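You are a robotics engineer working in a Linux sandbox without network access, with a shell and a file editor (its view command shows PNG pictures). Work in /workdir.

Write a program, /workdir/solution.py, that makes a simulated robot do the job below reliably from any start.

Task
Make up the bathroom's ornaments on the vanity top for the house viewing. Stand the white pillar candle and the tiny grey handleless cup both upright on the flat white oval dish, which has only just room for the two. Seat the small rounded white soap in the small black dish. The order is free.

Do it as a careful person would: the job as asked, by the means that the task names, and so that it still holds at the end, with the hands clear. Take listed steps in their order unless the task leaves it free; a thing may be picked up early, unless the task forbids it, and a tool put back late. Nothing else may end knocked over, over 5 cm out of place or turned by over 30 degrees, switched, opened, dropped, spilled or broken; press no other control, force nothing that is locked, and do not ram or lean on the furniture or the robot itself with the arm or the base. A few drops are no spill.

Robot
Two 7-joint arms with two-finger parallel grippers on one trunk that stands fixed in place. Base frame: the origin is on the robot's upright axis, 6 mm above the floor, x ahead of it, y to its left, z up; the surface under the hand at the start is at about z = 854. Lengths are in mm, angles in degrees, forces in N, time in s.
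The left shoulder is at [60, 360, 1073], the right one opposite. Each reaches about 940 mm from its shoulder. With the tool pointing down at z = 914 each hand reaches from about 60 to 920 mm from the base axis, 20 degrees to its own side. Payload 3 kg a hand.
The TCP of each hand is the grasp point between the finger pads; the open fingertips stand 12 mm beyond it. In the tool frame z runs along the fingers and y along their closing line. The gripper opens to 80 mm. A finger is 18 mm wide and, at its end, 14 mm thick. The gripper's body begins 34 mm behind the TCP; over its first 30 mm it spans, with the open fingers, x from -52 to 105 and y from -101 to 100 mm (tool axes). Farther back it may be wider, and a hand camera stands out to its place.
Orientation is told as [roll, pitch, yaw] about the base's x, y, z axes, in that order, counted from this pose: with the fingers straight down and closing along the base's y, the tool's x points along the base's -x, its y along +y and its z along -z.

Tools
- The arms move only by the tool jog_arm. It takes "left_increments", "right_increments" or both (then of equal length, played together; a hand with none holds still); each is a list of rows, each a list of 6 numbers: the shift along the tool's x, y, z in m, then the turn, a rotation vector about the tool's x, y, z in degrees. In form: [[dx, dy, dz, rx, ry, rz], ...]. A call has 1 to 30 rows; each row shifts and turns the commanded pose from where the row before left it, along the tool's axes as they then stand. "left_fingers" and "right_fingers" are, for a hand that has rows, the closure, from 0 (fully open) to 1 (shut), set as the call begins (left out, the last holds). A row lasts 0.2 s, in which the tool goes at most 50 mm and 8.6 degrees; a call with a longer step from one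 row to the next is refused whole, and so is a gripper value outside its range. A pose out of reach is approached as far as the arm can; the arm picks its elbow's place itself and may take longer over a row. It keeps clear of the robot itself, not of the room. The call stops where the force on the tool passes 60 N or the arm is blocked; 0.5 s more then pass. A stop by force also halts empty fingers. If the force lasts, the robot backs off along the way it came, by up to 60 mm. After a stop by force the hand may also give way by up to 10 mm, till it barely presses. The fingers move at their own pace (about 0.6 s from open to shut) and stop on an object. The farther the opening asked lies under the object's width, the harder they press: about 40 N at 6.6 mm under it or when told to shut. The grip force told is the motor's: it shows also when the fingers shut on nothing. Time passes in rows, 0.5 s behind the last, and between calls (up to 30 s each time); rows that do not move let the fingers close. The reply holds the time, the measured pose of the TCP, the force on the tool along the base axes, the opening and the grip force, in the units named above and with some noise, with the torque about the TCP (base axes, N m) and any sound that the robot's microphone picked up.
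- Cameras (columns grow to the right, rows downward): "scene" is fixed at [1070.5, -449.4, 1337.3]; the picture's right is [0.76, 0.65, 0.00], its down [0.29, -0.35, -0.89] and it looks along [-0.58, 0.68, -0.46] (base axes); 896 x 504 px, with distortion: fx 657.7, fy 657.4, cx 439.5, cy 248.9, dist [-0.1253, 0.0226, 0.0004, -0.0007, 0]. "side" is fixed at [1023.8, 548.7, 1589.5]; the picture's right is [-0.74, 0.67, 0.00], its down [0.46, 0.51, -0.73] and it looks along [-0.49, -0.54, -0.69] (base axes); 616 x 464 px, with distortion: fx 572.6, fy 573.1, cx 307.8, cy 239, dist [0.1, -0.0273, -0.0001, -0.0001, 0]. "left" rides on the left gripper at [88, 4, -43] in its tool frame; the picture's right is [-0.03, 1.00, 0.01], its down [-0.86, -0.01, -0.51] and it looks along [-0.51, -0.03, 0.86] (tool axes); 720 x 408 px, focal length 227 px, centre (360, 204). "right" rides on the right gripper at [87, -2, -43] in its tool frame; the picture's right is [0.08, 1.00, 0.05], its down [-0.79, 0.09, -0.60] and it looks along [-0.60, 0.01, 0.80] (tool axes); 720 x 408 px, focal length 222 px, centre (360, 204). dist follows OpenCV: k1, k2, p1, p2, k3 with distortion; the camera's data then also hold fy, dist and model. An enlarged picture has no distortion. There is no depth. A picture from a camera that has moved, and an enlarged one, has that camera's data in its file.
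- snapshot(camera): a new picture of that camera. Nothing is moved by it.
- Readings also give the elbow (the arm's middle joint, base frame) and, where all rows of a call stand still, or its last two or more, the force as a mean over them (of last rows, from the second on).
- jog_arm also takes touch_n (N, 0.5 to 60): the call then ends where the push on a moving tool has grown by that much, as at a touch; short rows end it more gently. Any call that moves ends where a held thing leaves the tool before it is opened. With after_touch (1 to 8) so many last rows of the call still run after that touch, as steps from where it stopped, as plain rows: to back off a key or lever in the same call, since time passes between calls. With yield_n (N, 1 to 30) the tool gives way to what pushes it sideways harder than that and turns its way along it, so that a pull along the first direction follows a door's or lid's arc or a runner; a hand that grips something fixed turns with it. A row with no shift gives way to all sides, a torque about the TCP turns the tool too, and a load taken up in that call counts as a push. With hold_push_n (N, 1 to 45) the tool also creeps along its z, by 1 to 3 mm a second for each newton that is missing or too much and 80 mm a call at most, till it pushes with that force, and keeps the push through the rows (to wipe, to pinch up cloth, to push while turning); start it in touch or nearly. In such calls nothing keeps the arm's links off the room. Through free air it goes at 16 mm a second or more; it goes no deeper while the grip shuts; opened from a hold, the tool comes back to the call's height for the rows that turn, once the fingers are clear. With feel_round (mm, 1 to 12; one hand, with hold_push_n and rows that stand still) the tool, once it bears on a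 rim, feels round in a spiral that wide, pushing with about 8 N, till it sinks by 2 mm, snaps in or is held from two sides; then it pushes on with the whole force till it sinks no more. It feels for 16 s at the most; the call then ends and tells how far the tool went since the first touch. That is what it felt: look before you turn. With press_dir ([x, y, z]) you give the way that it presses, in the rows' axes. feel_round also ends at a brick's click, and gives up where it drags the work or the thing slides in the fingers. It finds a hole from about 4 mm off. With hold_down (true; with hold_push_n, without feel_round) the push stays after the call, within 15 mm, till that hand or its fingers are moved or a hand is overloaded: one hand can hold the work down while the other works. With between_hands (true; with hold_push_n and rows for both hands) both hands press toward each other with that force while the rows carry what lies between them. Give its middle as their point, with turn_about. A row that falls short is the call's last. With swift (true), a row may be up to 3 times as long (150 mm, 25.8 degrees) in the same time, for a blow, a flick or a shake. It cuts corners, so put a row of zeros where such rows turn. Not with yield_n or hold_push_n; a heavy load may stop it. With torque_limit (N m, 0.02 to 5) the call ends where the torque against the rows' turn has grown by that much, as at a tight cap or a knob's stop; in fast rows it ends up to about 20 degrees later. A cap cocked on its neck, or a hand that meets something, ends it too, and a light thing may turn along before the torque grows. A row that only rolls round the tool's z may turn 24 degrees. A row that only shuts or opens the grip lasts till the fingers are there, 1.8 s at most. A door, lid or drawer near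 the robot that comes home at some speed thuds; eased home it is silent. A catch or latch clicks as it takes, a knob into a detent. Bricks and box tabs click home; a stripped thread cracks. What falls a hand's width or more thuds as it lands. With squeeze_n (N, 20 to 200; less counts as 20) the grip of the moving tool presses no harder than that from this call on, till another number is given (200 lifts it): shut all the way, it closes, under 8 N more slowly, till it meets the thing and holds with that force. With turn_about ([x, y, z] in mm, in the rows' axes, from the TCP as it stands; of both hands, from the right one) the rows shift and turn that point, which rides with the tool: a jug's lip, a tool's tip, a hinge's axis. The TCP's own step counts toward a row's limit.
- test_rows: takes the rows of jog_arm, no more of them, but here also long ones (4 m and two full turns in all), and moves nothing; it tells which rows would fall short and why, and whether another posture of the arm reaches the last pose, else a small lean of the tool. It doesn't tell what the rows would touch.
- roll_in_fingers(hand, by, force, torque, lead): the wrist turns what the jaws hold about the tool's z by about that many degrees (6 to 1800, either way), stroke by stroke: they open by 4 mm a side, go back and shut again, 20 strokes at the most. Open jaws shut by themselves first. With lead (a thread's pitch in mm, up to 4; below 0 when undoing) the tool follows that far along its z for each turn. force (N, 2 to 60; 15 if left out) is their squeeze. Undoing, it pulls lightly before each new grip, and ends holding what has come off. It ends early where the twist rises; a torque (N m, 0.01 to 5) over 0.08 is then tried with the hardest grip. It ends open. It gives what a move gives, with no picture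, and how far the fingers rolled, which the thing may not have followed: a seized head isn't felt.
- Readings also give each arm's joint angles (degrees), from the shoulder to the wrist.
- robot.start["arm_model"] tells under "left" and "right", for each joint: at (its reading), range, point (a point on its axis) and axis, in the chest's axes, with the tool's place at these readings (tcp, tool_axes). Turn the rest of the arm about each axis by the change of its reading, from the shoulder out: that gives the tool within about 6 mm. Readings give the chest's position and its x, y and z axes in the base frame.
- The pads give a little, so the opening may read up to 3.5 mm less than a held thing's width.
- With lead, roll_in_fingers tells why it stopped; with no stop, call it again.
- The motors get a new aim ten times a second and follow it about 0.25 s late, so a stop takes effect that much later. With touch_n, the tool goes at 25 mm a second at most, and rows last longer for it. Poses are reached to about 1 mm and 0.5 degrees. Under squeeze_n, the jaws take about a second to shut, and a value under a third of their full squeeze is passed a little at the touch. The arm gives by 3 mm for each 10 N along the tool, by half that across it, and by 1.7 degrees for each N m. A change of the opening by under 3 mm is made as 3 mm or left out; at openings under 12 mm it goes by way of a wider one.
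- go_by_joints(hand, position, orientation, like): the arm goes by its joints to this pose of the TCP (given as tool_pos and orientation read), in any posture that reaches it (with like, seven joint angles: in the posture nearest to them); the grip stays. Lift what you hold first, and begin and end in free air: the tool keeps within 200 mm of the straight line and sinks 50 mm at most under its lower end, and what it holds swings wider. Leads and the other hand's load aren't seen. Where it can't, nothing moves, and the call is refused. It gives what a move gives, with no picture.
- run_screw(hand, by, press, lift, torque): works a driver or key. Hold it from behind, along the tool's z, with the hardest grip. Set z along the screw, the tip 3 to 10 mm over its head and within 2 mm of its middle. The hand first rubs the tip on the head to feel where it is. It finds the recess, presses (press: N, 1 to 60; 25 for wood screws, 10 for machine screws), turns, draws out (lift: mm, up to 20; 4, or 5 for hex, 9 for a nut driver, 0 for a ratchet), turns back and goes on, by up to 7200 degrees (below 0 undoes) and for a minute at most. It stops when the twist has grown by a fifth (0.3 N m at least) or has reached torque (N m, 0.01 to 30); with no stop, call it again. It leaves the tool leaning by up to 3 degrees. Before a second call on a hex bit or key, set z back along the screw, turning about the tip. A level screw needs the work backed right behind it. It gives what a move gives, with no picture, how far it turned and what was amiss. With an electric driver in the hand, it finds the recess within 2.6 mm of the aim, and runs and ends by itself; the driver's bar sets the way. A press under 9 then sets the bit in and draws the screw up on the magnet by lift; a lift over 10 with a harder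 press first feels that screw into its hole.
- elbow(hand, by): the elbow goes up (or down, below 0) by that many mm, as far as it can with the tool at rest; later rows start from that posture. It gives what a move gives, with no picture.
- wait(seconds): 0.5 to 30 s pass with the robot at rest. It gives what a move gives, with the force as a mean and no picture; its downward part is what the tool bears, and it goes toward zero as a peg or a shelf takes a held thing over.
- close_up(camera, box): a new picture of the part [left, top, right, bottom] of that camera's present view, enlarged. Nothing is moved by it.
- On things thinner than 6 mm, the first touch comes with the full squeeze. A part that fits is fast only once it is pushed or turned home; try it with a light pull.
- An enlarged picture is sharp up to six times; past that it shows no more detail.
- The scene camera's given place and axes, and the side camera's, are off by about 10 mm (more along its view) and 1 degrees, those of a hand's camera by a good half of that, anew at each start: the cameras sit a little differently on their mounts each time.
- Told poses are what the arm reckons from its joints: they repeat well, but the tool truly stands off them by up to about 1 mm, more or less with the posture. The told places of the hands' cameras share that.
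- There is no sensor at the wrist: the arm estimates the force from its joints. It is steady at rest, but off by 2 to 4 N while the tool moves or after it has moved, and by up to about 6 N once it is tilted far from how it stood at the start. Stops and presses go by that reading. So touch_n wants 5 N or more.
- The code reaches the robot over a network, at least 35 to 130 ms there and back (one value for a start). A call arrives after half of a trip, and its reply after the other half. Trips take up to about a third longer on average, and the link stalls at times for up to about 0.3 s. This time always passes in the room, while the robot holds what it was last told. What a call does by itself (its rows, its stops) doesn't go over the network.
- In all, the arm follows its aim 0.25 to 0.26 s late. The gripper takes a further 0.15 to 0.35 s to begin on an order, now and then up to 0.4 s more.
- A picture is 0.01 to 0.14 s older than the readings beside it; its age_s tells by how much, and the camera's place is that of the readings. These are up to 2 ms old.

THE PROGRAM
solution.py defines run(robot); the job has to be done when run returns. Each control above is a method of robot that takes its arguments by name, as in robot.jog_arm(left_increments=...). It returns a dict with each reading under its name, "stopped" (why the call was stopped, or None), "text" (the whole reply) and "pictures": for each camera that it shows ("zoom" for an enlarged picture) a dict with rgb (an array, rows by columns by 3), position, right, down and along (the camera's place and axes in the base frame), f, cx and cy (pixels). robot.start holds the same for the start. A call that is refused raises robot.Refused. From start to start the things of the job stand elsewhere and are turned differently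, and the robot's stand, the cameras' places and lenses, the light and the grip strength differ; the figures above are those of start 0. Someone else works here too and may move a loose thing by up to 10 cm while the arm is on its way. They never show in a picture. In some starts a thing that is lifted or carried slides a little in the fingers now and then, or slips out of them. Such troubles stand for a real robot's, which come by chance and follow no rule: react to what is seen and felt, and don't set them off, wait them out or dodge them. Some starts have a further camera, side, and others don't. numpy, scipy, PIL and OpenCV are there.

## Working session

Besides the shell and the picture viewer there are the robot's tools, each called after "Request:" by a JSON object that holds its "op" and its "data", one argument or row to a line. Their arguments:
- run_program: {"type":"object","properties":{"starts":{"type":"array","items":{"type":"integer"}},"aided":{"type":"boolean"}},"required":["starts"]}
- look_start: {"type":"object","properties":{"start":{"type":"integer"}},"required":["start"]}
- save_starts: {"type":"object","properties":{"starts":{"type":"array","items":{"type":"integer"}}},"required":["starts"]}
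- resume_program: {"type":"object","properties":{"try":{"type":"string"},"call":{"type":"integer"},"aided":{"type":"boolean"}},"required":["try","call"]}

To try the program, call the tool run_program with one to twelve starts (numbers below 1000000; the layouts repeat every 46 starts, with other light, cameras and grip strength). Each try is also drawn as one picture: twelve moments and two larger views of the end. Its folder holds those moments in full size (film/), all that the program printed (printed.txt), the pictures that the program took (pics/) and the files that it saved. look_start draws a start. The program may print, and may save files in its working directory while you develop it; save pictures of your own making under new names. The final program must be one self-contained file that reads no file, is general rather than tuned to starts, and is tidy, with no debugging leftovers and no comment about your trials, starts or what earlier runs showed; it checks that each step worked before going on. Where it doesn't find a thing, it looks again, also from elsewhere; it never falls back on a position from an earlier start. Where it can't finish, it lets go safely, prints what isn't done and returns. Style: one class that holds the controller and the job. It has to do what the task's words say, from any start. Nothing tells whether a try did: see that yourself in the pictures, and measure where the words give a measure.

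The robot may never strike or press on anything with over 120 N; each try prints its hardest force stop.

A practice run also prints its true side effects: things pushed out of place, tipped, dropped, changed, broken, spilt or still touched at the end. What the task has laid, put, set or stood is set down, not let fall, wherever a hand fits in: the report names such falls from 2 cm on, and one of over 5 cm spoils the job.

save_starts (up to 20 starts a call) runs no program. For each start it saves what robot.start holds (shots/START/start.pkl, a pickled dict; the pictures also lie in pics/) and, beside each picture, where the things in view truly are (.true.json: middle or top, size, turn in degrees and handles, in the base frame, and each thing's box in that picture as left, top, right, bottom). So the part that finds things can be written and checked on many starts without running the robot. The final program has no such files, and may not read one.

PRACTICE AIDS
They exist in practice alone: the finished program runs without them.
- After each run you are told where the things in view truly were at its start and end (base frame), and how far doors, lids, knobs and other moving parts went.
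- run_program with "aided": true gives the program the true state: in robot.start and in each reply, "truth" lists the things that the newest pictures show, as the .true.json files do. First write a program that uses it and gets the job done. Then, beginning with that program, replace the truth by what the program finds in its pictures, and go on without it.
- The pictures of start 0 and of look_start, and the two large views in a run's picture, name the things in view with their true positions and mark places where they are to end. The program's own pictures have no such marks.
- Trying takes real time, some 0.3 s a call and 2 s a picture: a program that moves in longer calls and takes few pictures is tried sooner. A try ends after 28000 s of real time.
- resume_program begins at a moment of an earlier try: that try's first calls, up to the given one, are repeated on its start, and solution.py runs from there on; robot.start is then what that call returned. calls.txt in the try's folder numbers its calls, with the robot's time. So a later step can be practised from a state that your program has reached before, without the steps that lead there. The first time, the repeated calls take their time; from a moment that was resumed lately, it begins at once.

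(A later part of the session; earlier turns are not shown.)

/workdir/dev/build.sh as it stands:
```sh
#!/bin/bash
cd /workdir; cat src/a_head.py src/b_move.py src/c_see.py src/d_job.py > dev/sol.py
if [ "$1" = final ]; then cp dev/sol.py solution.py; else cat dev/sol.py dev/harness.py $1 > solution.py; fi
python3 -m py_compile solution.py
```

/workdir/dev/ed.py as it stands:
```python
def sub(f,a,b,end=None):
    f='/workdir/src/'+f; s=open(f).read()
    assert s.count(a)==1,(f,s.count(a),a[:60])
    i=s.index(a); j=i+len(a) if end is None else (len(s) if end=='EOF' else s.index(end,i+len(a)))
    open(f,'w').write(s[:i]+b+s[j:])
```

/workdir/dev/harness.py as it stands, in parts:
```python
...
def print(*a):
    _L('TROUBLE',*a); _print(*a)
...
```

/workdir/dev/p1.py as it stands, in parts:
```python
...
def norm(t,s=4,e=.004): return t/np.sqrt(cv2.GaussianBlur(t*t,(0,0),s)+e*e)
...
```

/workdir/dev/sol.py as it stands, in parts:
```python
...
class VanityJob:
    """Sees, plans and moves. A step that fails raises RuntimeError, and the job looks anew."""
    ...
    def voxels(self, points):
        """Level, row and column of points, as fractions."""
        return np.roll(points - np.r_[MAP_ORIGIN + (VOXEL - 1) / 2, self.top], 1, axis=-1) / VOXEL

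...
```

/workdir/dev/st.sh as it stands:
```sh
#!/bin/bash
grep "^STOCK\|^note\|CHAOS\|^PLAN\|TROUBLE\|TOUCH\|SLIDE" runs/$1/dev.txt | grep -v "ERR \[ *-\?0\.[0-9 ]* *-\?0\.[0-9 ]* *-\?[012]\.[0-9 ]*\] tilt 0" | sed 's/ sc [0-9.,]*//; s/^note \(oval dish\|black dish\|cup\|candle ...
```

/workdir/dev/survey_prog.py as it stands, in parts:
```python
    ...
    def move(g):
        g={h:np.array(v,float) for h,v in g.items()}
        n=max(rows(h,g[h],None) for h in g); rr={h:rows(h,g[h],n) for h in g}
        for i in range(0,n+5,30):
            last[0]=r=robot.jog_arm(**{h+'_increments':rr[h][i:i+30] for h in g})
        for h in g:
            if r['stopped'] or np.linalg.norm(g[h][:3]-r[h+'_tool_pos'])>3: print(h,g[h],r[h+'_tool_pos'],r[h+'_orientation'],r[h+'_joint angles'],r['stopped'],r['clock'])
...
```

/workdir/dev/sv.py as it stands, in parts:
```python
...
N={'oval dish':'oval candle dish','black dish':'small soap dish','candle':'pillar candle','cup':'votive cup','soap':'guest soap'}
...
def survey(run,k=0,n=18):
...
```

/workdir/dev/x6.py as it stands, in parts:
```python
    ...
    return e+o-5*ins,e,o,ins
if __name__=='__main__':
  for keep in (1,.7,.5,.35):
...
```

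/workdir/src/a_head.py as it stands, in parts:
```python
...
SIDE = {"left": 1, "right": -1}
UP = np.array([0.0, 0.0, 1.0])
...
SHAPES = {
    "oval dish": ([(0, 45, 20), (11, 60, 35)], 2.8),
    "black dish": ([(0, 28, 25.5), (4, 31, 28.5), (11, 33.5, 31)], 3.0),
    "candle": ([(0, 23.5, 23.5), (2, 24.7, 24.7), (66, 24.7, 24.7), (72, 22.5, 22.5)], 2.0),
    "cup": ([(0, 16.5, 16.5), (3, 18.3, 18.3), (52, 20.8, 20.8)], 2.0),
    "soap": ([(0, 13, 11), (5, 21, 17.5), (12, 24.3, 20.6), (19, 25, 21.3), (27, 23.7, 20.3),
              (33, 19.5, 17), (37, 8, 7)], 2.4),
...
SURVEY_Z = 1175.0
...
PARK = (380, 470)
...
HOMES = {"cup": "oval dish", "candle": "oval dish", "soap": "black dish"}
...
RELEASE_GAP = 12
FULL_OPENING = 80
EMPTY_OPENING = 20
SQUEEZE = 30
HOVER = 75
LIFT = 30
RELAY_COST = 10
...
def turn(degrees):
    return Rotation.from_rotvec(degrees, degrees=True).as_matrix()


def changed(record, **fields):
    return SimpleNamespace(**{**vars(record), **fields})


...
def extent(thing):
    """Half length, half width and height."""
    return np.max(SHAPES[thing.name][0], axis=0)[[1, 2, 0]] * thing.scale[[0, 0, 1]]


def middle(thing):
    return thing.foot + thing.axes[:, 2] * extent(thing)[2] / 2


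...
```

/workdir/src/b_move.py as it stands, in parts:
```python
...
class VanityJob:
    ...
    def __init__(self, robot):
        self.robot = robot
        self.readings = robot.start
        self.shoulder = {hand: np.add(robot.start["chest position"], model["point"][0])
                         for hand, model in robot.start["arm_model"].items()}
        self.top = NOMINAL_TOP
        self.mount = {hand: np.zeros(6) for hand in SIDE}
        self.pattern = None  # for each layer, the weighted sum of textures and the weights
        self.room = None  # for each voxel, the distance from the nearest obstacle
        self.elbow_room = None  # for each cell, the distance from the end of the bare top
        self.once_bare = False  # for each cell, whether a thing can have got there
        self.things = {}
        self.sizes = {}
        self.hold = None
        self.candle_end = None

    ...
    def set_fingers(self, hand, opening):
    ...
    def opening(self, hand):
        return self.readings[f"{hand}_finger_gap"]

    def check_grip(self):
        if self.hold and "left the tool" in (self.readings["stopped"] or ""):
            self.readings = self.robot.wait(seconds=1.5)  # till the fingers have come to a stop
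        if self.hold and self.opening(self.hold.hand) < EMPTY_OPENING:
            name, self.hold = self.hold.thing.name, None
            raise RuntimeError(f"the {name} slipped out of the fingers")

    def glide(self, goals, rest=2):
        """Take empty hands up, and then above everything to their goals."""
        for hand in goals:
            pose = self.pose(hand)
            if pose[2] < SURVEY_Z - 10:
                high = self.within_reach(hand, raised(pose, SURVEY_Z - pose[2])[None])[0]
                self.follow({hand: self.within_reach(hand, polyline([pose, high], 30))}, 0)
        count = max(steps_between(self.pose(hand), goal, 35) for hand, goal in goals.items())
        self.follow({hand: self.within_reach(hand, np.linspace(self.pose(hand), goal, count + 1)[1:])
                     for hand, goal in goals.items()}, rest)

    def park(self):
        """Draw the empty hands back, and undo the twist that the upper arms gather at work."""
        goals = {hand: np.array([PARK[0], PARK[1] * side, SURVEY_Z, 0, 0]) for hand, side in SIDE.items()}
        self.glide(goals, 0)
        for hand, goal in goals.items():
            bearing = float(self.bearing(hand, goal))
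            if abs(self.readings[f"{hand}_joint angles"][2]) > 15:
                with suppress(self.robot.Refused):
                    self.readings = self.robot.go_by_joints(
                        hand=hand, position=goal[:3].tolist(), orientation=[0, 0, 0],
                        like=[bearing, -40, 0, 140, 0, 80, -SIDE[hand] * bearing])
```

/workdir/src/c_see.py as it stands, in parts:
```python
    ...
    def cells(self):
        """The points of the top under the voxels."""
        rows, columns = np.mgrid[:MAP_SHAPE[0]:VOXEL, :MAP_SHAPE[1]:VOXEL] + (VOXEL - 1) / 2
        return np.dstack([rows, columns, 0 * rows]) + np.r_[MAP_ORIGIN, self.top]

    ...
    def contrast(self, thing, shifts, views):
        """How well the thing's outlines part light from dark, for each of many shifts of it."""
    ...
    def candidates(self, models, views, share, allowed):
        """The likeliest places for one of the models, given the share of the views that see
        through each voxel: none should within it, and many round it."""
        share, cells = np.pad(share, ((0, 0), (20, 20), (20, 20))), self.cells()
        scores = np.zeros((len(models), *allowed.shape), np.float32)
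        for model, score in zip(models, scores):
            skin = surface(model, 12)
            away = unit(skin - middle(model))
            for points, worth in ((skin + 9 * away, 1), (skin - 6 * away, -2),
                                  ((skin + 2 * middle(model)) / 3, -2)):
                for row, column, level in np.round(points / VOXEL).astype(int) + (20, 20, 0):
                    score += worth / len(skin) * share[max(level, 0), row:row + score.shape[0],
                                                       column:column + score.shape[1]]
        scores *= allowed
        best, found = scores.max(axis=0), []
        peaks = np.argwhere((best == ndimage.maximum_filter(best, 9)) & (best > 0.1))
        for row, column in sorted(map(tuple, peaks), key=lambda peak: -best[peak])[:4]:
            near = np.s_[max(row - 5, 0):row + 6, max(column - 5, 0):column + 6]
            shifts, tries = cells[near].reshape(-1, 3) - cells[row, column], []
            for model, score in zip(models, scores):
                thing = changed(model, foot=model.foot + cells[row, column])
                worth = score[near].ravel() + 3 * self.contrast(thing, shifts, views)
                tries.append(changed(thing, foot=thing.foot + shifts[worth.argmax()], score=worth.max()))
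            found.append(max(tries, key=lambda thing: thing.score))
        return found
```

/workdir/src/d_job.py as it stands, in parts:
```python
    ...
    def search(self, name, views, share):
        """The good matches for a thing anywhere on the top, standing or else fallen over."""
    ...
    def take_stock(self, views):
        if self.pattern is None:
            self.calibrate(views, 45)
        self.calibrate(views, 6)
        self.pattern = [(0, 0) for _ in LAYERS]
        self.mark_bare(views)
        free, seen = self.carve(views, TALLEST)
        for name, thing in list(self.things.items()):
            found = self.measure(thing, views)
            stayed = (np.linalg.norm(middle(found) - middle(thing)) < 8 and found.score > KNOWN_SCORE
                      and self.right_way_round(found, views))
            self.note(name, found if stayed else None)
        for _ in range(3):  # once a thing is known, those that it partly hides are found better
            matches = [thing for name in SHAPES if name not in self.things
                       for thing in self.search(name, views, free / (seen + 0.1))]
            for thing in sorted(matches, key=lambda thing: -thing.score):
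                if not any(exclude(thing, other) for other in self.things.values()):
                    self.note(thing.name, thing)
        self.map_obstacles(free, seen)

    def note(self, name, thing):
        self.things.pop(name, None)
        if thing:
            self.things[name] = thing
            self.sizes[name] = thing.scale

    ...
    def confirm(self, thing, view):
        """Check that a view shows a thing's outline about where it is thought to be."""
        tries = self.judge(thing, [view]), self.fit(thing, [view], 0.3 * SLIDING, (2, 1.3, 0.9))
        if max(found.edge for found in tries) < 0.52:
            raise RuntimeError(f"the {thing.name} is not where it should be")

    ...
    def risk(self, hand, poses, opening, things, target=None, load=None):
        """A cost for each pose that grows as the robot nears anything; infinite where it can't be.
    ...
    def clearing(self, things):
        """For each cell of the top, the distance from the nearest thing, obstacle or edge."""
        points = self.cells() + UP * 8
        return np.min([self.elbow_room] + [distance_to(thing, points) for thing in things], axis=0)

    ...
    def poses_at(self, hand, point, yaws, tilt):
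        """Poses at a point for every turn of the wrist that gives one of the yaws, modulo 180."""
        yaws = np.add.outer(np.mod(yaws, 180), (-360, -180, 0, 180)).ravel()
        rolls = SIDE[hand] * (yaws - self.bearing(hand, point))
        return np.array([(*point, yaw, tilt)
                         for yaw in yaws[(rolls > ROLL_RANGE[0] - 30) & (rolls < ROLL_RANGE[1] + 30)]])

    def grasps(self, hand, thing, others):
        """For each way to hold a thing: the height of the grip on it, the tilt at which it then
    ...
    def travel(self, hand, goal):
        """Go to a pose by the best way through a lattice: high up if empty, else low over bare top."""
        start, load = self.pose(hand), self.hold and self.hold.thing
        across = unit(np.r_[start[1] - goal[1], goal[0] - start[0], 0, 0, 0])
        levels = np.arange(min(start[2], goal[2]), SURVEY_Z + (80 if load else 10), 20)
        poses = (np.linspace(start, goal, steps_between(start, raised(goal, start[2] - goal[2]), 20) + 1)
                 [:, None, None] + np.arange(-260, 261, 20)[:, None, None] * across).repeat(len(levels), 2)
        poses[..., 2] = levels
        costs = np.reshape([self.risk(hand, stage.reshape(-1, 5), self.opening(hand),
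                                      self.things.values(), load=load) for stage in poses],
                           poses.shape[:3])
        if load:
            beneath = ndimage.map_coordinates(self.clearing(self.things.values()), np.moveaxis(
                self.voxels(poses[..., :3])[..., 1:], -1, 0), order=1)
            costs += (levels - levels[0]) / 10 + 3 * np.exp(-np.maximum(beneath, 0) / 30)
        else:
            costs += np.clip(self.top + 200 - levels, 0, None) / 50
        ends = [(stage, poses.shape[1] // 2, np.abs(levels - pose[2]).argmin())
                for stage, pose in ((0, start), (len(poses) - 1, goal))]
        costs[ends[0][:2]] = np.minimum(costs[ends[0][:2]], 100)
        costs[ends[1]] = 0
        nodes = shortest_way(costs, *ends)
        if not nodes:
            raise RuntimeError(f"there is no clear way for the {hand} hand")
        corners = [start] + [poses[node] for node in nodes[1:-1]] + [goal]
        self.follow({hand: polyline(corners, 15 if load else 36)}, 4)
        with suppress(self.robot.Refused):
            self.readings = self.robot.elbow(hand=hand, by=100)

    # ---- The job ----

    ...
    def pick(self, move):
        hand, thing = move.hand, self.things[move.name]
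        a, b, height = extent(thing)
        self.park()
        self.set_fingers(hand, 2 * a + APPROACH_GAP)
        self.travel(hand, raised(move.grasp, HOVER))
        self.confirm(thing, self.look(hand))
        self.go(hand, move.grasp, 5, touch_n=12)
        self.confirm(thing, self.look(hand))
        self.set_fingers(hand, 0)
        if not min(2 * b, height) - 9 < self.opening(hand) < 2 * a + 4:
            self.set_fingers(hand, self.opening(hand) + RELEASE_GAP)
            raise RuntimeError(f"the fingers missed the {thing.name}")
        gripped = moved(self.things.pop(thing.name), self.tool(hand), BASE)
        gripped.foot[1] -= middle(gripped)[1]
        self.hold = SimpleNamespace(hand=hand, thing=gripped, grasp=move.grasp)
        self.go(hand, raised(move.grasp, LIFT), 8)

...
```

```bash
cd /workdir; grep -h "leant" runs/014_start50/dev.txt | head -1 | grep -o "\['the right.*"; grep -l "leant" runs/*/dev.txt; python3 - <<'E'
import re,glob,numpy as np
q=[];C={}
for f in glob.glob('runs/01[234]*/dev.txt'):
    for l in open(f):
        if ' elbow ' in l: q.append(eval(l.split('->')[1].split(']')[0]+']')[:3])
q=np.array(q); print(len(q),'twisted',q[abs(q[:,2])>40].round().tolist())
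for f in glob.glob('runs/01[0234]*/dev.txt')+glob.glob('runs/00[89]*/dev.txt'):
    for l in open(f):
        m=re.search(r'CONFIRM (\w+).* e([\d.]+) o([\d.]+) i([\d.]+).*ERR \[(.*)\] tilt (\d+)',l)
        if m:
            e=np.linalg.norm(np.array(m[5].split(),float)[:2])
            if e<3.5 or e>8: C.setdefault((m[1],bool(e<3.5)),[]).append((float(m[2]),float(m[3]),float(m[4]),round(e)))
for k,v in sorted(C.items()): v.sort(); print(k,len(v),v[:5] if k[1] else v[-6:], 'maxin' if k[1] else 'minin',(max if k[1] else min)(x[2] for x in v))
E
```

```text
['the right forearm leant on something, up to 34 N', 'stops so far: 1']
runs/014_start50/dev.txt
203 twisted [[-143.0, -45.0, 160.0], [-132.0, -31.0, 154.0], [-114.0, -35.0, 150.0], [49.0, 14.0, -44.0], [50.0, 13.0, -44.0]]
('black', False) 8 [(0.38, 0.46, 0.41, 49), (0.41, 0.51, 0.51, 58), (0.52, 0.3, 0.52, 47), (0.52, 0.33, 0.48, 47), (0.53, 0.54, 0.04, 16), (0.54, 0.66, 0.25, 14)] minin 0.02
('black', True) 22 [(0.85, 0.87, 0.0, 0), (0.86, 0.43, 0.0, 1), (0.86, 0.47, 0.0, 0), (0.86, 0.8, 0.0, 1), (0.86, 0.92, 0.0, 0)] maxin 0.0
('candle', False) 1 [(0.4, 0.4, 0.14, 19)] minin 0.14
('candle', True) 123 [(0.51, 0.95, 0.0, 1), (0.58, 0.96, 0.0, 1), (0.59, 0.95, 0.0, 1), (0.59, 0.95, 0.0, 1), (0.6, 0.91, 0.02, 0)] maxin 0.06
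('cup', False) 9 [(0.36, 0.26, 0.12, 65), (0.38, 0.74, 0.47, 55), (0.38, 0.78, 0.56, 71), (0.4, 0.51, 0.37, 62), (0.43, 0.58, 0.06, 15), (0.57, 0.58, 0.02, 8)] minin 0.02
('cup', True) 168 [(0.59, 0.89, 0.0, 3), (0.63, 0.68, 0.0, 3), (0.64, 0.87, 0.0, 0), (0.66, 0.84, 0.0, 1), (0.67, 0.8, 0.0, 3)] maxin 0.0
('oval', False) 10 [(0.32, 0.67, 0.45, 47), (0.34, 0.71, 0.05, 14), (0.35, 0.39, 0.36, 18), (0.4, 0.69, 0.0, 11), (0.42, 0.7, 0.52, 41), (0.47, 0.84, 0.32, 18)] minin 0.0
('oval', True) 58 [(0.58, 0.86, 0.0, 3), (0.62, 0.88, 0.0, 0), (0.63, 0.74, 0.0, 1), (0.64, 0.87, 0.0, 0), (0.67, 0.91, 0.0, 0)] maxin 0.1
('soap', False) 2 [(0.28, 0.96, 0.52, 75), (0.44, 0.46, 0.18, 81)] minin 0.18
('soap', True) 102 [(0.52, 0.91, 0.0, 0), (0.55, 0.93, 0.0, 2), (0.56, 0.57, 0.0, 0), (0.57, 0.92, 0.0, 0), (0.57, 0.95, 0.0, 1)] maxin 0.0
```

```bash
cd /workdir/dev; cat > e_.py <<'E'
from ed import sub
sub('b_move.py','    def glide(','''    def untwist(self, hand):
        """Undo the twist that the upper arm gathers at work, which swings the elbow outward."""
        pose, joints = self.pose(hand), self.readings[f"{hand}_joint angles"]
        if abs(joints[2]) > 25:
            bearing = self.bearing(hand, pose)
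            like = np.r_[bearing, joints[1] * np.cos(np.radians(joints[2])), 0, joints[3], 0,
                         joints[5], SIDE[hand] * (pose[3] - bearing)]
            with suppress(self.robot.Refused):
                self.readings = self.robot.go_by_joints(
                    hand=hand, position=pose[:3].tolist(), like=like.tolist(),
                    orientation=self.readings[f"{hand}_orientation"])

    def glide(''')
sub('b_move.py','''high], 30))}, 0)
''','''high], 30))}, 0)
            self.untwist(hand)
''')
sub('b_move.py','    def park(self):','''    def park(self):
        self.glide({hand: np.array([PARK[0], PARK[1] * side, SURVEY_Z, 0, 0])
                    for hand, side in SIDE.items()}, 0)
        for hand in SIDE:
            self.untwist(hand)
''',end='EOF')
sub('b_move.py','''        self.sizes = {}
''','''        self.sizes = {}
        self.doubts = dict.fromkeys(SHAPES, 0)  # how often a thing seemed gone but had stayed
''')
sub('d_job.py','''        if max(found.edge for found in tries) < 0.52:
''','''        needed = 0.64 * thing.edge * 0.85 ** self.doubts[thing.name]
        if max(found.edge - found.inside for found in tries) < needed:
            self.doubts[thing.name] += 1
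''')
sub('d_job.py','''            self.note(name, found if stayed else None)
''','''            self.note(name, found if stayed else None)
            self.doubts[name] *= stayed
''')
E
python3 e_.py; ./build.sh; rm -rf ../runs/006* ../runs/007_start{0,4,6,8}
```

```text
(no output)
```

Request:
{"op": "run_program", "data": {
  "starts": [20,21,22,23,24,25,26],
  "aided": true
}}

```text
start 20: the program ran to its end; ended at 268 s after 393 calls; force stops 0; side effects: none; picture: runs/015_start20/film.png
truly, at the start (base frame, mm): pillar candle middle [545.0, 217.0, 905.0], turned 25.0 degrees; oval candle dish middle [566.0, 39.0, 873.0], turned 135.0 degrees; votive cup middle [668.0, 347.0, 893.0], turned 109.0 degrees; guest soap middle [560.0, -216.0, 886.0], turned 130.0 degrees; guest soap dish top [758.0, -33.0, 871.0], turned 51.0 degrees; lid middle [706.0, 234.0, 996.0], turned 36.0 degrees; medicine bottle middle [706.0, 234.0, 935.0], turned 36.0 degrees; small soap dish middle [758.0, -33.0, 873.0], turned 51.0 degrees; toilet roll middle [707.0, 522.0, 914.0], turned -132.0 degrees; hair dryer middle [960.0, -254.0, 897.0], turned 96.0 degrees
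truly, at the end (base frame, mm): pillar candle middle [551.0, 54.0, 909.0], turned 17.0 degrees; oval candle dish middle [566.0, 39.0, 873.0], turned 135.0 degrees; votive cup middle [586.0, 18.0, 897.0], turned 108.0 degrees; guest soap middle [759.0, -34.0, 890.0], turned 115.0 degrees; guest soap dish top [758.0, -33.0, 871.0], turned 51.0 degrees; toilet roll middle [707.0, 522.0, 914.0], turned -132.0 degrees; lid middle [706.0, 234.0, 996.0], turned 36.0 degrees
truly, parts that move: hair dryer switch slides from 0 (shut) to 18 (open) mm: -0 at the start, -0 to -0 on the way, -0 at the end; top left vanity drawer slides from 0 (shut) to 615 (open) mm: 0 at the start, 0 to 0 on the way, 0 at the end; top right vanity drawer slides from 0 (shut) to 615 (open) mm: 0 at the start, 0 to 0 on the way, 0 at the end; second right vanity drawer slides from 0 (shut) to 615 (open) mm: 0 at the start, 0 to 0 on the way, 0 at the end; second left vanity drawer slides from 0 (shut) to 615 (open) mm: 0 at the start, 0 to 0 on the way, 0 at the end

start 21: the program ran to its end; ended at 279 s after 396 calls; force stops 0; side effects: none; picture: runs/015_start21/film.png
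truly, at the start (base frame, mm): pillar candle middle [745.0, 153.0, 901.0], turned 5.0 degrees; oval candle dish middle [588.0, 32.0, 868.0], turned -55.0 degrees; votive cup middle [766.0, 29.0, 888.0], turned -12.0 degrees; guest soap middle [643.0, -309.0, 881.0], turned -115.0 degrees; guest soap dish top [821.0, -137.0, 866.0], turned -49.0 degrees; body lotion pump bottle pump middle [663.0, -153.0, 1061.0], slid to -0.0 (shut 0.0, open 13.0); body lotion pump bottle middle [673.0, -152.0, 951.0], turned 8.0 degrees; measuring jug middle [954.0, 370.0, 935.0], turned -88.0 degrees
truly, at the end (base frame, mm): pillar candle middle [600.0, 14.0, 905.0], turned 5.0 degrees; oval candle dish middle [587.0, 32.0, 868.0], turned -55.0 degrees; votive cup middle [571.0, 57.0, 892.0], turned -4.0 degrees; guest soap middle [821.0, -136.0, 885.0], turned -78.0 degrees; guest soap dish top [821.0, -137.0, 866.0], turned -49.0 degrees; fan switch middle [208.0, -757.0, 1195.0], turned to -7.0 degrees (shut -7.0, open 7.0); body lotion pump bottle pump middle [663.0, -153.0, 1061.0], slid to -0.0 (shut 0.0, open 13.0)
truly, parts that move: body lotion pump bottle pump slides from 0 (shut) to 13 (open) mm: -0 at the start, -0 to -0 on the way, -0 at the end; fan switch turns from -7 (shut) to 7 (open) degrees: -7 at the start, -7 to -7 on the way, -7 at the end; hair dryer switch slides from 0 (shut) to 18 (open) mm: -0 at the start, -0 to -0 on the way, -0 at the end; top right vanity drawer slides from 0 (shut) to 615 (open) mm: 0 at the start, 0 to 0 on the way, 0 at the end; spray bottle trigger turns from 0 (shut) to 20 (open) degrees: -0 at the start, -0 to -0 on the way, -0 at the end; top left vanity drawer slides from 0 (shut) to 615 (open) mm: 0 at the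 start, 0 to 0 on the way, 0 at the end; second left vanity drawer slides from 0 (shut) to 615 (open) mm: 0 at the start, 0 to 0 on the way, 0 at the end; third left vanity drawer slides from 0 (shut) to 615 (open) mm: 0 at the start, 0 to 0 on the way, 0 at the end

start 22: the program ran to its end; ended at 371 s after 530 calls; force stops 0; side effects: none; picture: runs/015_start22/film.png
truly, at the start (base frame, mm): pillar candle middle [680.0, 304.0, 889.0], turned -77.0 degrees; oval candle dish middle [710.0, 71.0, 857.0], turned 176.0 degrees; votive cup middle [612.0, -241.0, 877.0], turned 178.0 degrees; guest soap middle [786.0, -281.0, 870.0], turned -4.0 degrees; guest soap dish top [765.0, -169.0, 855.0], turned 23.0 degrees; lid middle [559.0, -36.0, 995.0], turned -53.0 degrees; cream cleanser flip lid middle [684.0, 506.0, 1061.0], turned to -0.0 degrees (shut 0.0, open 150.0); hair spray can middle [559.0, -36.0, 928.0], turned -53.0 degrees; cream cleanser middle [684.0, 507.0, 953.0], turned -39.0 degrees; measuring jug middle [931.0, 306.0, 923.0], turned -98.0 degrees; sponge middle [882.0, 461.0, 867.0]; small soap dish middle [765.0, -169.0, 857.0], turned 23.0 degrees; face cloth middle [960.0, 44.0, 854.0], its own corners [[1098.0, -111.0, 854.0], [1115.0, 171.0, 855.0], [831.0, 193.0, 854.0], [814.0, -89.0, 855.0]], 100% lying open
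truly, at the end (base frame, mm): pillar candle middle [732.0, 70.0, 893.0], turned -77.0 degrees; oval candle dish middle [710.0, 71.0, 857.0], turned 176.0 degrees; votive cup middle [680.0, 74.0, 881.0], turned -164.0 degrees; guest soap middle [765.0, -169.0, 874.0], turned -11.0 degrees; guest soap dish top [765.0, -169.0, 855.0], turned 23.0 degrees; cream cleanser flip lid middle [684.0, 506.0, 1061.0], turned to -0.0 degrees (shut 0.0, open 150.0); cream cleanser middle [684.0, 507.0, 953.0], turned -39.0 degrees
truly, parts that move: cream cleanser flip lid turns from 0 (shut) to 150 (open) degrees: -0 at the start, -0 to -0 on the way, -0 at the end; hair dryer switch slides from 0 (shut) to 18 (open) mm: -0 at the start, -0 to -0 on the way, -0 at the end; spray bottle trigger turns from 0 (shut) to 20 (open) degrees: -0 at the start, -0 to -0 on the way, -0 at the end; top left vanity drawer slides from 0 (shut) to 615 (open) mm: 0 at the start, 0 to 0 on the way, 0 at the end; top right vanity drawer slides from 0 (shut) to 615 (open) mm: 0 at the start, 0 to 0 on the way, 0 at the end; second left vanity drawer slides from 0 (shut) to 615 (open) mm: 0 at the start, 0 to 0 on the way, 0 at the end
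Looking again: the soap is not where it should be.

start 23: the program ran to its end; ended at 453 s after 736 calls; force stops 0; side effects: none; picture: runs/015_start23/film.png
truly, at the start (base frame, mm): pillar candle middle [630.0, -44.0, 889.0], turned -28.0 degrees; oval candle dish middle [738.0, 14.0, 856.0], turned -164.0 degrees; votive cup middle [854.0, 193.0, 877.0], turned 163.0 degrees; guest soap middle [797.0, -296.0, 870.0], turned 28.0 degrees; guest soap dish top [806.0, -139.0, 855.0], turned 161.0 degrees; lid middle [691.0, 297.0, 1103.0], turned 160.0 degrees; toilet cleaner bottle middle [691.0, 297.0, 982.0], turned 160.0 degrees; toilet roll middle [657.0, -240.0, 898.0], turned 152.0 degrees; small soap dish middle [806.0, -139.0, 856.0], turned 161.0 degrees
truly, at the end (base frame, mm): pillar candle middle [717.0, 9.0, 893.0], turned -27.0 degrees; oval candle dish middle [738.0, 13.0, 856.0], turned -164.0 degrees; votive cup middle [831.0, 277.0, 877.0], turned 162.0 degrees; guest soap middle [805.0, -138.0, 874.0], turned -9.0 degrees; guest soap dish top [805.0, -139.0, 855.0], turned 161.0 degrees; fan switch middle [254.0, -797.0, 1184.0], turned to -7.0 degrees (shut -7.0, open 7.0); lid middle [691.0, 297.0, 1103.0], turned 160.0 degrees; toilet cleaner bottle middle [691.0, 297.0, 982.0], turned 160.0 degrees
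truly, parts that move: fan switch turns from -7 (shut) to 7 (open) degrees: -7 at the start, -7 to -7 on the way, -7 at the end; hair dryer switch slides from 0 (shut) to 18 (open) mm: -0 at the start, -0 to -0 on the way, -0 at the end; spray bottle trigger turns from 0 (shut) to 20 (open) degrees: -0 at the start, -0 to -0 on the way, -0 at the end; top left vanity drawer slides from 0 (shut) to 615 (open) mm: 0 at the start, 0 to 0 on the way, 0 at the end; second left vanity drawer slides from 0 (shut) to 615 (open) mm: 0 at the start, 0 to 0 on the way, 0 at the end; top right vanity drawer slides from 0 (shut) to 615 (open) mm: 0 at the start, 0 to 0 on the way, 0 at the end; second right vanity drawer slides from 0 (shut) to 615 (open) mm: 0 at the start, 0 to 0 on the way, 0 at the end
Looking again: the cup is not where it should be.
Not done: the cup is not on the oval dish.

start 24: the program ran to its end; ended at 622 s after 906 calls; force stops 0; side effects: candle tipped; candle on the floor; candle was dropped, not set down; picture: runs/015_start24/film.png
truly, at the start (base frame, mm): pillar candle middle [680.0, 179.0, 898.0], turned -170.0 degrees; oval candle dish middle [556.0, 79.0, 866.0], turned -12.0 degrees; votive cup middle [792.0, -180.0, 886.0], turned 83.0 degrees; guest soap middle [534.0, -215.0, 879.0], turned 87.0 degrees; guest soap dish top [654.0, -108.0, 864.0], turned 99.0 degrees; lid middle [658.0, -371.0, 1062.0], turned 148.0 degrees; mouthwash bottle middle [658.0, -371.0, 967.0], turned 148.0 degrees; small soap dish middle [654.0, -108.0, 866.0], turned 99.0 degrees; box of bandages middle [668.0, 363.0, 913.0], turned 58.0 degrees
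truly, at the end (base frame, mm): pillar candle middle [505.0, 408.0, 25.0], turned 103.0 degrees; oval candle dish middle [556.0, 79.0, 866.0], turned -12.0 degrees; votive cup middle [527.0, 86.0, 890.0], turned 82.0 degrees; guest soap middle [654.0, -107.0, 883.0], turned 89.0 degrees; guest soap dish top [654.0, -108.0, 864.0], turned 99.0 degrees; lid middle [658.0, -371.0, 1062.0], turned 148.0 degrees; mouthwash bottle middle [658.0, -371.0, 967.0], turned 148.0 degrees; fan switch middle [176.0, -795.0, 1193.0], turned to -7.0 degrees (shut -7.0, open 7.0); box of bandages middle [668.0, 363.0, 913.0], turned 58.0 degrees
truly, parts that move: hair dryer switch slides from 0 (shut) to 18 (open) mm: -0 at the start, -0 to -0 on the way, -0 at the end; spray bottle trigger turns from 0 (shut) to 20 (open) degrees: -0 at the start, -0 to -0 on the way, -0 at the end; top left vanity drawer slides from 0 (shut) to 615 (open) mm: 0 at the start, 0 to 0 on the way, 0 at the end; top right vanity drawer slides from 0 (shut) to 615 (open) mm: 0 at the start, 0 to 0 on the way, 0 at the end; second left vanity drawer slides from 0 (shut) to 615 (open) mm: 0 at the start, 0 to 0 on the way, 0 at the end; fan switch turns from -7 (shut) to 7 (open) degrees: -7 at the start, -7 to -7 on the way, -7 at the end
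Looking again: the candle slipped out of the fingers.
Looking again: the left hand fell short: stopped in row 3 (left hand): the held thing left the tool; the commanded pose is now the measured one.
Looking again: the candle slipped out of the fingers.
Looking again: the left hand fell short: stopped in row 23 (left hand): the held thing left the tool; the commanded pose is now the measured one.
Looking again: the candle is not where it should be.
Not done: the candle is not on the oval dish; the candle was not found.

start 25: the program ran to its end; ended at 365 s after 545 calls; force stops 0; side effects: none; picture: runs/015_start25/film.png
truly, at the start (base frame, mm): pillar candle middle [527.0, -278.0, 906.0], turned 151.0 degrees; oval candle dish middle [589.0, 91.0, 874.0], turned -122.0 degrees; votive cup middle [648.0, 185.0, 894.0], turned -11.0 degrees; guest soap middle [670.0, -359.0, 887.0], turned 92.0 degrees; guest soap dish top [617.0, -120.0, 872.0], turned -118.0 degrees; toilet roll middle [602.0, 392.0, 915.0], turned -13.0 degrees; small soap dish middle [617.0, -120.0, 874.0], turned -118.0 degrees; measuring jug middle [908.0, 370.0, 940.0], turned -124.0 degrees; top left vanity drawer middle [806.0, 88.0, 750.0], slid to 0.0 (shut 0.0, open 615.0); face cloth middle [940.0, 116.0, 871.0], its own corners [[1085.0, -33.0, 871.0], [1089.0, 249.0, 872.0], [805.0, 259.0, 871.0], [800.0, -24.0, 873.0]], 100% lying open
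truly, at the end (base frame, mm): pillar candle middle [601.0, 110.0, 910.0], turned 173.0 degrees; oval candle dish middle [590.0, 91.0, 874.0], turned -122.0 degrees; votive cup middle [573.0, 66.0, 898.0], turned -13.0 degrees; guest soap middle [617.0, -121.0, 891.0], turned 96.0 degrees; guest soap dish top [618.0, -120.0, 872.0], turned -118.0 degrees; toilet roll middle [602.0, 392.0, 915.0], turned -13.0 degrees; fan switch middle [169.0, -777.0, 1201.0], turned to -7.0 degrees (shut -7.0, open 7.0)
truly, parts that move: top left vanity drawer slides from 0 (shut) to 615 (open) mm: 0 at the start, 0 to 0 on the way, 0 at the end; fan switch turns from -7 (shut) to 7 (open) degrees: -7 at the start, -7 to -7 on the way, -7 at the end; hair dryer switch slides from 0 (shut) to 18 (open) mm: -0 at the start, -0 to -0 on the way, -0 at the end; top right vanity drawer slides from 0 (shut) to 615 (open) mm: 0 at the start, 0 to 0 on the way, 0 at the end; second left vanity drawer slides from 0 (shut) to 615 (open) mm: 0 at the start, 0 to 0 on the way, 0 at the end; second right vanity drawer slides from 0 (shut) to 615 (open) mm: 0 at the start, 0 to 0 on the way, 0 at the end; third right vanity drawer slides from 0 (shut) to 615 (open) mm: 0 at the start, 0 to 0 on the way, 0 at the end
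Looking again: the candle slipped out of the fingers.

start 26: the program ran to its end; ended at 461 s after 681 calls; force stops 0; side effects: none; picture: runs/015_start26/film.png
truly, at the start (base frame, mm): pillar candle middle [595.0, 227.0, 901.0], turned -93.0 degrees; oval candle dish middle [695.0, 369.0, 869.0], turned -39.0 degrees; votive cup middle [562.0, 559.0, 889.0], turned 82.0 degrees; guest soap middle [837.0, -84.0, 882.0], turned -125.0 degrees; guest soap dish top [673.0, 66.0, 867.0], turned -134.0 degrees; small soap dish middle [673.0, 66.0, 869.0], turned -134.0 degrees; lid middle [793.0, 197.0, 1007.0], turned 73.0 degrees; hair spray can middle [793.0, 197.0, 940.0], turned 73.0 degrees; toilet roll middle [672.0, 656.0, 912.0], turned 106.0 degrees
truly, at the end (base frame, mm): pillar candle middle [712.0, 356.0, 905.0], turned -79.0 degrees; oval candle dish middle [695.0, 369.0, 869.0], turned -39.0 degrees; votive cup middle [673.0, 389.0, 893.0], turned 90.0 degrees; guest soap middle [674.0, 67.0, 886.0], turned -126.0 degrees; guest soap dish top [674.0, 69.0, 867.0], turned -134.0 degrees; fan switch middle [384.0, -678.0, 1196.0], turned to -7.0 degrees (shut -7.0, open 7.0); toilet roll middle [672.0, 656.0, 912.0], turned 106.0 degrees
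truly, parts that move: fan switch turns from -7 (shut) to 7 (open) degrees: -7 at the start, -7 to -7 on the way, -7 at the end; hair dryer switch slides from 0 (shut) to 18 (open) mm: -0 at the start, -0 to -0 on the way, -0 at the end; top left vanity drawer slides from 0 (shut) to 615 (open) mm: 0 at the start, 0 to 0 on the way, 0 at the end; spray bottle trigger turns from 0 (shut) to 20 (open) degrees: -0 at the start, -0 to -0 on the way, -0 at the end; second left vanity drawer slides from 0 (shut) to 615 (open) mm: 0 at the start, 0 to 0 on the way, 0 at the end; top right vanity drawer slides from 0 (shut) to 615 (open) mm: 0 at the start, 0 to 0 on the way, 0 at the end; second right vanity drawer slides from 0 (shut) to 615 (open) mm: 0 at the start, 0 to 0 on the way, 0 at the end
Looking again: the candle is not where it should be.
Looking again: the candle slipped out of the fingers.
```

```bash
cd /workdir; grep -v "^note\|cand \|go_by\|^top\|CONFIRM.*tilt 0" runs/015_start24/dev.txt | sed -n '/PLAN candle/,$p' | sed 's/ F \[[^]]*\]//; s/ sc [0-9.,]*//; s/stopped in //; s/(left hand): //; s/ belief.*//; s/pillar candle//; s/  */ /g; s/ elbow .*/ elbow/' | cut -c1-125 | head -72
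```

```text
PLAN candle left 0.2 [ 680. 178.9 912.8 -196.6 0. ] foot [577.3 74.9 863.5] place None True took 0
 #224 173.6 l n8 [621.9, -80.0, 1174.7] [0.0, 0.4, -90.0] gap 61.6 0.0 
 #226 179.7 l n5 [378.9, 469.0, 1174.1] [0.0, 0.1, -0.1] gap 73.6 0.1 
 ROUTE empty rows 29 len 496 direct 442 rise 0 risk 0.0 took 0.3
 #227 186.6 l n30 [681.8, 179.6, 988.2] [-0.1, 0.2, 163.4] gap 73.6 0.0 
 #228 187.7 l n3 [679.9, 178.3, 988.3] [-0.2, -0.2, 163.5] gap 73.6 0.1 
 #229 188.7 elbow
 #239 193.9 l n18 [679.4, 178.5, 912.9] [0.4, 0.2, 163.5] gap 73.6 0.0 
 #249 196.6 l n5 [679.4, 178.6, 912.9] [-0.3, 0.3, 163.2] gap 49.9 30.8 
 #250 198.1 l n6 [679.9, 178.6, 943.6] [0.1, -0.1, 163.7] gap 44.9 0.1 row 6 the held thing left the tool; the comman 
 T held [ 1. -0.8 45.6] tilt 0 z [860.0, 937.0]
 T held [ -3. -20.6 45.1] tilt 1 z [860.0, 937.0]
TROUBLE Looking again: the candle slipped out of the fingers.
 #252 202.3 l n8 [680.1, 178.3, 1174.7] [0.1, -0.2, 163.7] gap 4.1 30.8 
 T MOVED 252 [683.0, 199.0, 899.0] -> [682.0, 199.0, 1129.0] tilt 1
 #253 203.3 l n29 [651.3, 205.5, 1174.3] [-0.1, 0.1, -177.5] gap 0.0 46.7 row 3 the held thing left the tool; the comman ['he
 #253 203.3 r n29 [379.9, -470.5, 1174.9] [0.1, 0.0, -0.2] gap 53.3 0.0 row 3 the held thing left the tool; the comman ['hear
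 T MOVED 253 [682.0, 199.0, 1129.0] -> [687.0, 195.0, 898.0] tilt 0
TROUBLE Looking again: the left hand fell short: row 3 the held thing left the tool; the commanded pose is now the measured o
STOCK at 375
PLAN candle left 0.2 [ 687. 195.6 912.5 -208.4 0. ] foot [577.3 74.8 863.5] place None True took 0
 #377 282.9 l n5 [380.2, 469.1, 1175.3] [0.1, 0.2, 0.4] gap 74.3 0.0 
 ROUTE empty rows 30 len 492 direct 436 rise 0 risk 0.0 took 0.3
 #378 289.8 l n30 [686.2, 193.0, 988.6] [0.3, 0.3, 151.4] gap 74.3 0.1 
 #379 291.2 l n4 [686.7, 196.3, 987.3] [-0.1, -0.2, 151.4] gap 74.3 0.2 
 #380 292.1 elbow
 #390 297.1 l n17 [687.7, 195.9, 911.9] [-0.1, 0.0, 151.7] gap 74.3 0.0 
 #400 299.9 l n5 [687.6, 195.7, 912.0] [-0.1, 0.0, 151.7] gap 50.0 28.3 
 #401 301.8 l n6 [686.8, 195.4, 943.3] [0.0, 0.1, 151.7] gap 45.4 0.1 row 6 the held thing left the tool; the comman 
 T held [-1.5 -1. 45.3] tilt 0 z [860.0, 937.0]
 T held [ 5.7 -20.6 45.9] tilt 0 z [860.0, 937.0]
TROUBLE Looking again: the candle slipped out of the fingers.
 #403 306.0 l n8 [686.3, 195.6, 1175.0] [0.0, 0.0, 151.7] gap 4.0 30.1 
 T MOVED 403 [702.0, 211.0, 898.0] -> [700.0, 210.0, 1128.0] tilt 3
 #404 311.1 l n30 [453.9, 403.5, 1174.7] [0.2, -0.2, -50.4] gap 0.0 46.3 row 23 the held thing left the tool; the comma ['hea
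 #404 311.1 r n30 [380.4, -470.3, 1173.9] [0.2, 0.0, 0.2] gap 53.3 0.0 row 23 the held thing left the tool; the comma ['heard
 T MOVED 404 [700.0, 210.0, 1128.0] -> [427.0, 393.0, 74.0] tilt 12
TROUBLE Looking again: the left hand fell short: row 23 the held thing left the tool; the commanded pose is now the measured 
 T MOVED 405 [427.0, 393.0, 74.0] -> [505.0, 408.0, 25.0] tilt 90
STOCK at 525
PLAN None None inf None foot None place None False took 0
STOCK at 647
PLAN candle right 22.1 [ 812.6 -707.8 889.6 161.9 15. ] foot None place [721.5 41.5 889.6 220. 15. ] False took 0
 #649 450.0 r n5 [381.2, -470.8, 1174.0] [-0.2, 0.1, 0.2] gap 74.3 0.2 
 ROUTE empty rows 25 len 548 direct 506 rise 0 risk 3.7 took 0.3
 #650 456.6 r n29 [812.0, -709.0, 964.8] [-0.2, 15.1, 161.7] gap 74.3 0.2 
 #651 457.5 elbow
 CONFIRM candle mid [ 804.6 -705.2 886.8] yaw 36 lean 91.6 e0.33 o0.91 i0.73 s-2.42 moved [0. 0. 0.] ERR [ 299.6 -1113.2 861.
TROUBLE Looking again: the candle is not where it should be.
 #661 460.7 r n8 [767.6, -687.9, 1174.0] [0.3, 15.0, 161.8] gap 74.3 0.0 
STOCK at 783
STOCK at 905
TROUBLE Not done: the candle is not on the oval dish; the candle was not found.
```

```bash
cd /workdir; for s in 25 26; do grep -B4 "slipped" runs/015_start$s/dev.txt | sed 's/ F \[[^]]*\]//; s/ belief.*//; s/  */ /g' | cut -c1-135; done; cd dev; cat > x9.py <<'E'
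from sv import *
j,views,T=survey('015_start23',-1); j.take_stock(views)
j.robot=None; pickle.dump({k:v for k,v in vars(j).items()},open('/tmp/s23.pkl','wb'))
print(T['toilet cleaner bottle'])
t=j.things['cup']; others=[x for x in j.things.values() if x is not t]
for hand in SIDE:
  for tilt in (-40,-30,10,20,30,40,50,60,70):
    P=j.poses_at(hand,t.foot+UP*40,np.arange(0,180,5),tilt); c=j.risk(hand,P,66,others,t)
    if np.isfinite(c).any(): print(hand,tilt,P[c.argmin()],c.min(),np.isfinite(c).sum())
h=(j.room<=0).sum(0)*4; cv2.imwrite('/tmp/a.png',cv2.resize(cv2.applyColorMap(np.clip(h*.9,0,255).astype(np.uint8),cv2.COLORMAP_JET),None,fx=2,fy=2,interpolation=0))
E
python3 x9.py
```

```text
 ROUTE load rows 42 len 466 direct 387 rise 0 risk 3.7 took 0.3
 #198 139.8 r n30 [536.6, -221.5, 950.5] [0.0, 0.1, 51.4] gap 38.6 0.1 stopped in row 6 (right hand): the held thing left the tool; the
 T held pillar candle [ 20.1 -14. 44.5] tilt 0 z [868.0, 945.0]
 T held pillar candle [ 16.2 -21. 46.2] tilt 0 z [868.0, 945.0]
TROUBLE Looking again: the candle slipped out of the fingers.
 ROUTE load rows 22 len 264 direct 199 rise 0 risk 2.7 took 0.2
 #333 232.4 l n26 [608.8, 270.4, 947.8] [-0.1, -0.4, -14.2] gap 0.0 1.6 stopped in row 12 (left hand): the held thing left the tool; th
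 T held pillar candle [-12.5 19.4 46.9] tilt 0 z [863.0, 939.0]
 T held pillar candle [-12.8 19.2 46.5] tilt 0 z [863.0, 939.0]
TROUBLE Looking again: the candle slipped out of the fingers.
{'name': 'toilet cleaner bottle', 'centre': [691.0, 297.0, 982.0], 'size': [88.0, 70.0, 263.0], 'yaw': 160.0, 'tilt': 0, 'foot_top_z': [851.0, 1114.0]}
```

View /tmp/a.png

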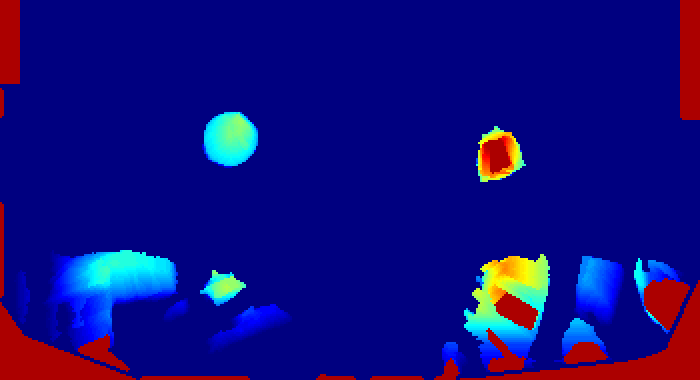

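```bash
cd /workdir/dev; cat > e_.py <<'E'
from ed import sub
sub('b_move.py','    def check_grip(self):','''    def check_grip(self):
        """On a slip, open at once: the closing fingers might catch the thing by its rim."""
        if self.hold and ("left the tool" in (self.readings["stopped"] or "")
                          or self.opening(self.hold.hand) < self.hold.width - GRIP_LOSS):
            hold, self.hold = self.hold, None
            self.set_fingers(hold.hand, hold.width + RELEASE_GAP)
            raise RuntimeError(f"the {hold.thing.name} slipped out of the fingers")

''',end='    def untwist(')
sub('a_head.py','EMPTY_OPENING = 20','GRIP_LOSS = 16')
sub('d_job.py','thing=gripped, grasp=move.grasp)','thing=gripped, grasp=move.grasp, width=self.opening(hand))')
sub('d_job.py','''self.robot.elbow(hand=hand, by=100)
''','''self.robot.elbow(hand=hand, by=100)
        self.check_grip()
''')
sub('a_head.py','LIFT = 30','LIFT = 35')
E
python3 e_.py; ./build.sh; mkdir -p ../maps; cat > mk.py <<'E'
from sv import *
runs={}
for r in sorted(glob.glob('/workdir/runs/*')): runs[int(r.split('start')[-1])%46]=os.path.basename(r)
for n,run in sorted(runs.items())[int(sys.argv[1])::2]:
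    if os.path.exists(f'/workdir/maps/{n}.pkl'): continue
    j,views,T=survey(run,0); j.take_stock(views); o=f'{n}'
    for m in SHAPES:
        t=j.things.get(m); o+=f" {m[:3]} "+(f"{np.linalg.norm((middle(t)-T[N[m]]['centre'])[:2]):.1f} {t.score:.2f}" if t else 'MISSING')
    print(o,flush=True); j.robot=j.pattern=None; j.T=T; pickle.dump(vars(j),open(f'/workdir/maps/{n}.pkl','wb')); del j,views
E
export OMP_NUM_THREADS=1 OPENBLAS_NUM_THREADS=1; (python3 mk.py 0 > /tmp/o1 2>&1 & python3 mk.py 1 >/tmp/o2 2>&1; wait); cat /tmp/o1 /tmp/o2 | sort -n | awk '/MISSING|rror/ || $4<1.45||$7<1.45||$10<1.45||$13<1.45||$16<1.45||$3>1.5||$9>1.5||$12>1.5||$15>2'; ls ../maps | wc -l
```

```text
8 ova 0.2 1.39 bla 0.2 1.83 can 0.4 1.47 cup 0.1 1.54 soa 0.7 1.61
12 ova 0.5 1.67 bla 0.8 1.87 can 0.4 1.45 cup 1.6 1.65 soa 0.7 1.64
18 ova 0.2 1.72 bla 0.7 1.89 can 0.6 1.65 cup 0.2 1.76 soa 1.3 1.37
19 ova 4.7 1.34 bla 0.2 1.77 can 0.4 1.49 cup 0.6 1.74 soa 0.4 1.51
22 ova 0.6 1.67 bla 0.4 1.81 can 0.7 1.53 cup 0.3 1.65 soa 1.0 1.42
26 ova 0.1 1.62 bla 0.4 1.87 can 1.1 1.54 cup 1.7 1.80 soa 1.2 1.62
27
```

```bash
cd /workdir/dev; cat > e_.py <<'E'
from ed import sub
sub('c_see.py','''            shifts, tries = cells[near]''','''            shifts = cells[near].reshape(-1, 3) - cells[row, column]
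            placed = [changed(model, foot=model.foot + cells[row, column]) for model in models]
            worth = np.array([score[near].ravel() + 3 * self.contrast(thing, shifts, views)
                              for thing, score in zip(placed, scores)])
            which, where = np.unravel_index(worth.argmax(), worth.shape)
            found += [placed[scores[:, row, column].argmax()],
                      changed(placed[which], foot=placed[which].foot + shifts[where])]
        return found
''',end='EOF')
sub('a_head.py','''    "soap": ([(0, 13, 11)''','''    "soap": ([(0, 13.3, 11.3), (5, 21.5, 17.9), (12, 24.9, 21.1), (19, 25.6, 21.8),
              (27, 24.3, 20.8), (33, 20, 17.4), (37, 8, 7)], 2.4),
''',end='}')
E
python3 e_.py; ./build.sh; rm ../maps/*; export OMP_NUM_THREADS=1 OPENBLAS_NUM_THREADS=1; (python3 mk.py 0 > /tmp/o1 2>&1 & python3 mk.py 1 >/tmp/o2 2>&1; wait); cat /tmp/o1 /tmp/o2 | sort -n | awk '/MISSING|rror/ || $4<1.45||$7<1.45||$10<1.45||$13<1.45||$16<1.45||$3>1.5||$9>1.5||$12>1.5||$15>2'; ls ../maps | wc -l
```

```text
8 ova 0.2 1.39 bla 0.2 1.83 can 0.4 1.47 cup 0.1 1.55 soa 0.7 1.61
12 ova 0.5 1.67 bla 0.8 1.87 can 0.5 1.47 cup 1.6 1.65 soa 0.6 1.65
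18 ova 0.2 1.72 bla 0.7 1.89 can 0.6 1.65 cup 0.3 1.77 soa 1.8 1.37
22 ova 0.6 1.67 bla 0.4 1.81 can 0.7 1.53 cup 0.3 1.65 soa 1.1 1.41
26 ova 0.1 1.62 bla 0.4 1.87 can 1.1 1.54 cup 1.7 1.80 soa 1.2 1.62
27
```

```bash
cd /workdir/dev; cat > mc.py <<'E'
"""Monte Carlo: move a thing 60-100 mm and see whether a plan exists"""
from sv import *
def load(n):
    j=VanityJob.__new__(VanityJob); vars(j).update(pickle.load(open(f'/workdir/maps/{n}.pkl','rb'))); return j
def cases(n,per=6):
    j=load(n); rng=np.random.default_rng(n)
    for name in HOMES:
        t=j.things[name]; others=[x for x in j.things.values() if x is not t]; room=j.clearing(others); k=0
        for _ in range(60):
            f=t.foot+turn(UP*rng.uniform(0,360))[:,0]*rng.uniform(60,100); r,c=j.voxels(f)[1:].round().astype(int)
            if k<per and c<350 and room[r,c]>extent(t)[0]+15 and np.hypot(*f[:2])<max(np.hypot(*t.foot[:2])+25,850):
                k+=1; yield j,changed(t,foot=f),others
if __name__=='__main__':
    tot=0;bad=[]
    for n in sorted(int(f[:-4]) for f in os.listdir('/workdir/maps')):
        for j,t,others in cases(n):
            c=min((w[3].min() for h in SIDE for w in j.grasps(h,t,others)),default=np.inf); tot+=1
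            if c>25: bad.append((n,t.name,t.foot[:2].round().tolist(),round(float(c),0)))
    print(tot,len(bad),sum(np.isinf(b[3]) for b in bad)); print(bad)
E
python3 mc.py
```

```text
484 9 9
[(1, 'soap', [729.0, -152.0], inf), (1, 'soap', [715.0, -167.0], inf), (3, 'candle', [573.0, -71.0], inf), (14, 'soap', [612.0, 309.0], inf), (16, 'cup', [636.0, 327.0], inf), (18, 'soap', [791.0, -336.0], inf), (19, 'soap', [596.0, -207.0], inf), (23, 'cup', [830.0, 265.0], inf), (24, 'soap', [595.0, -289.0], inf)]
```

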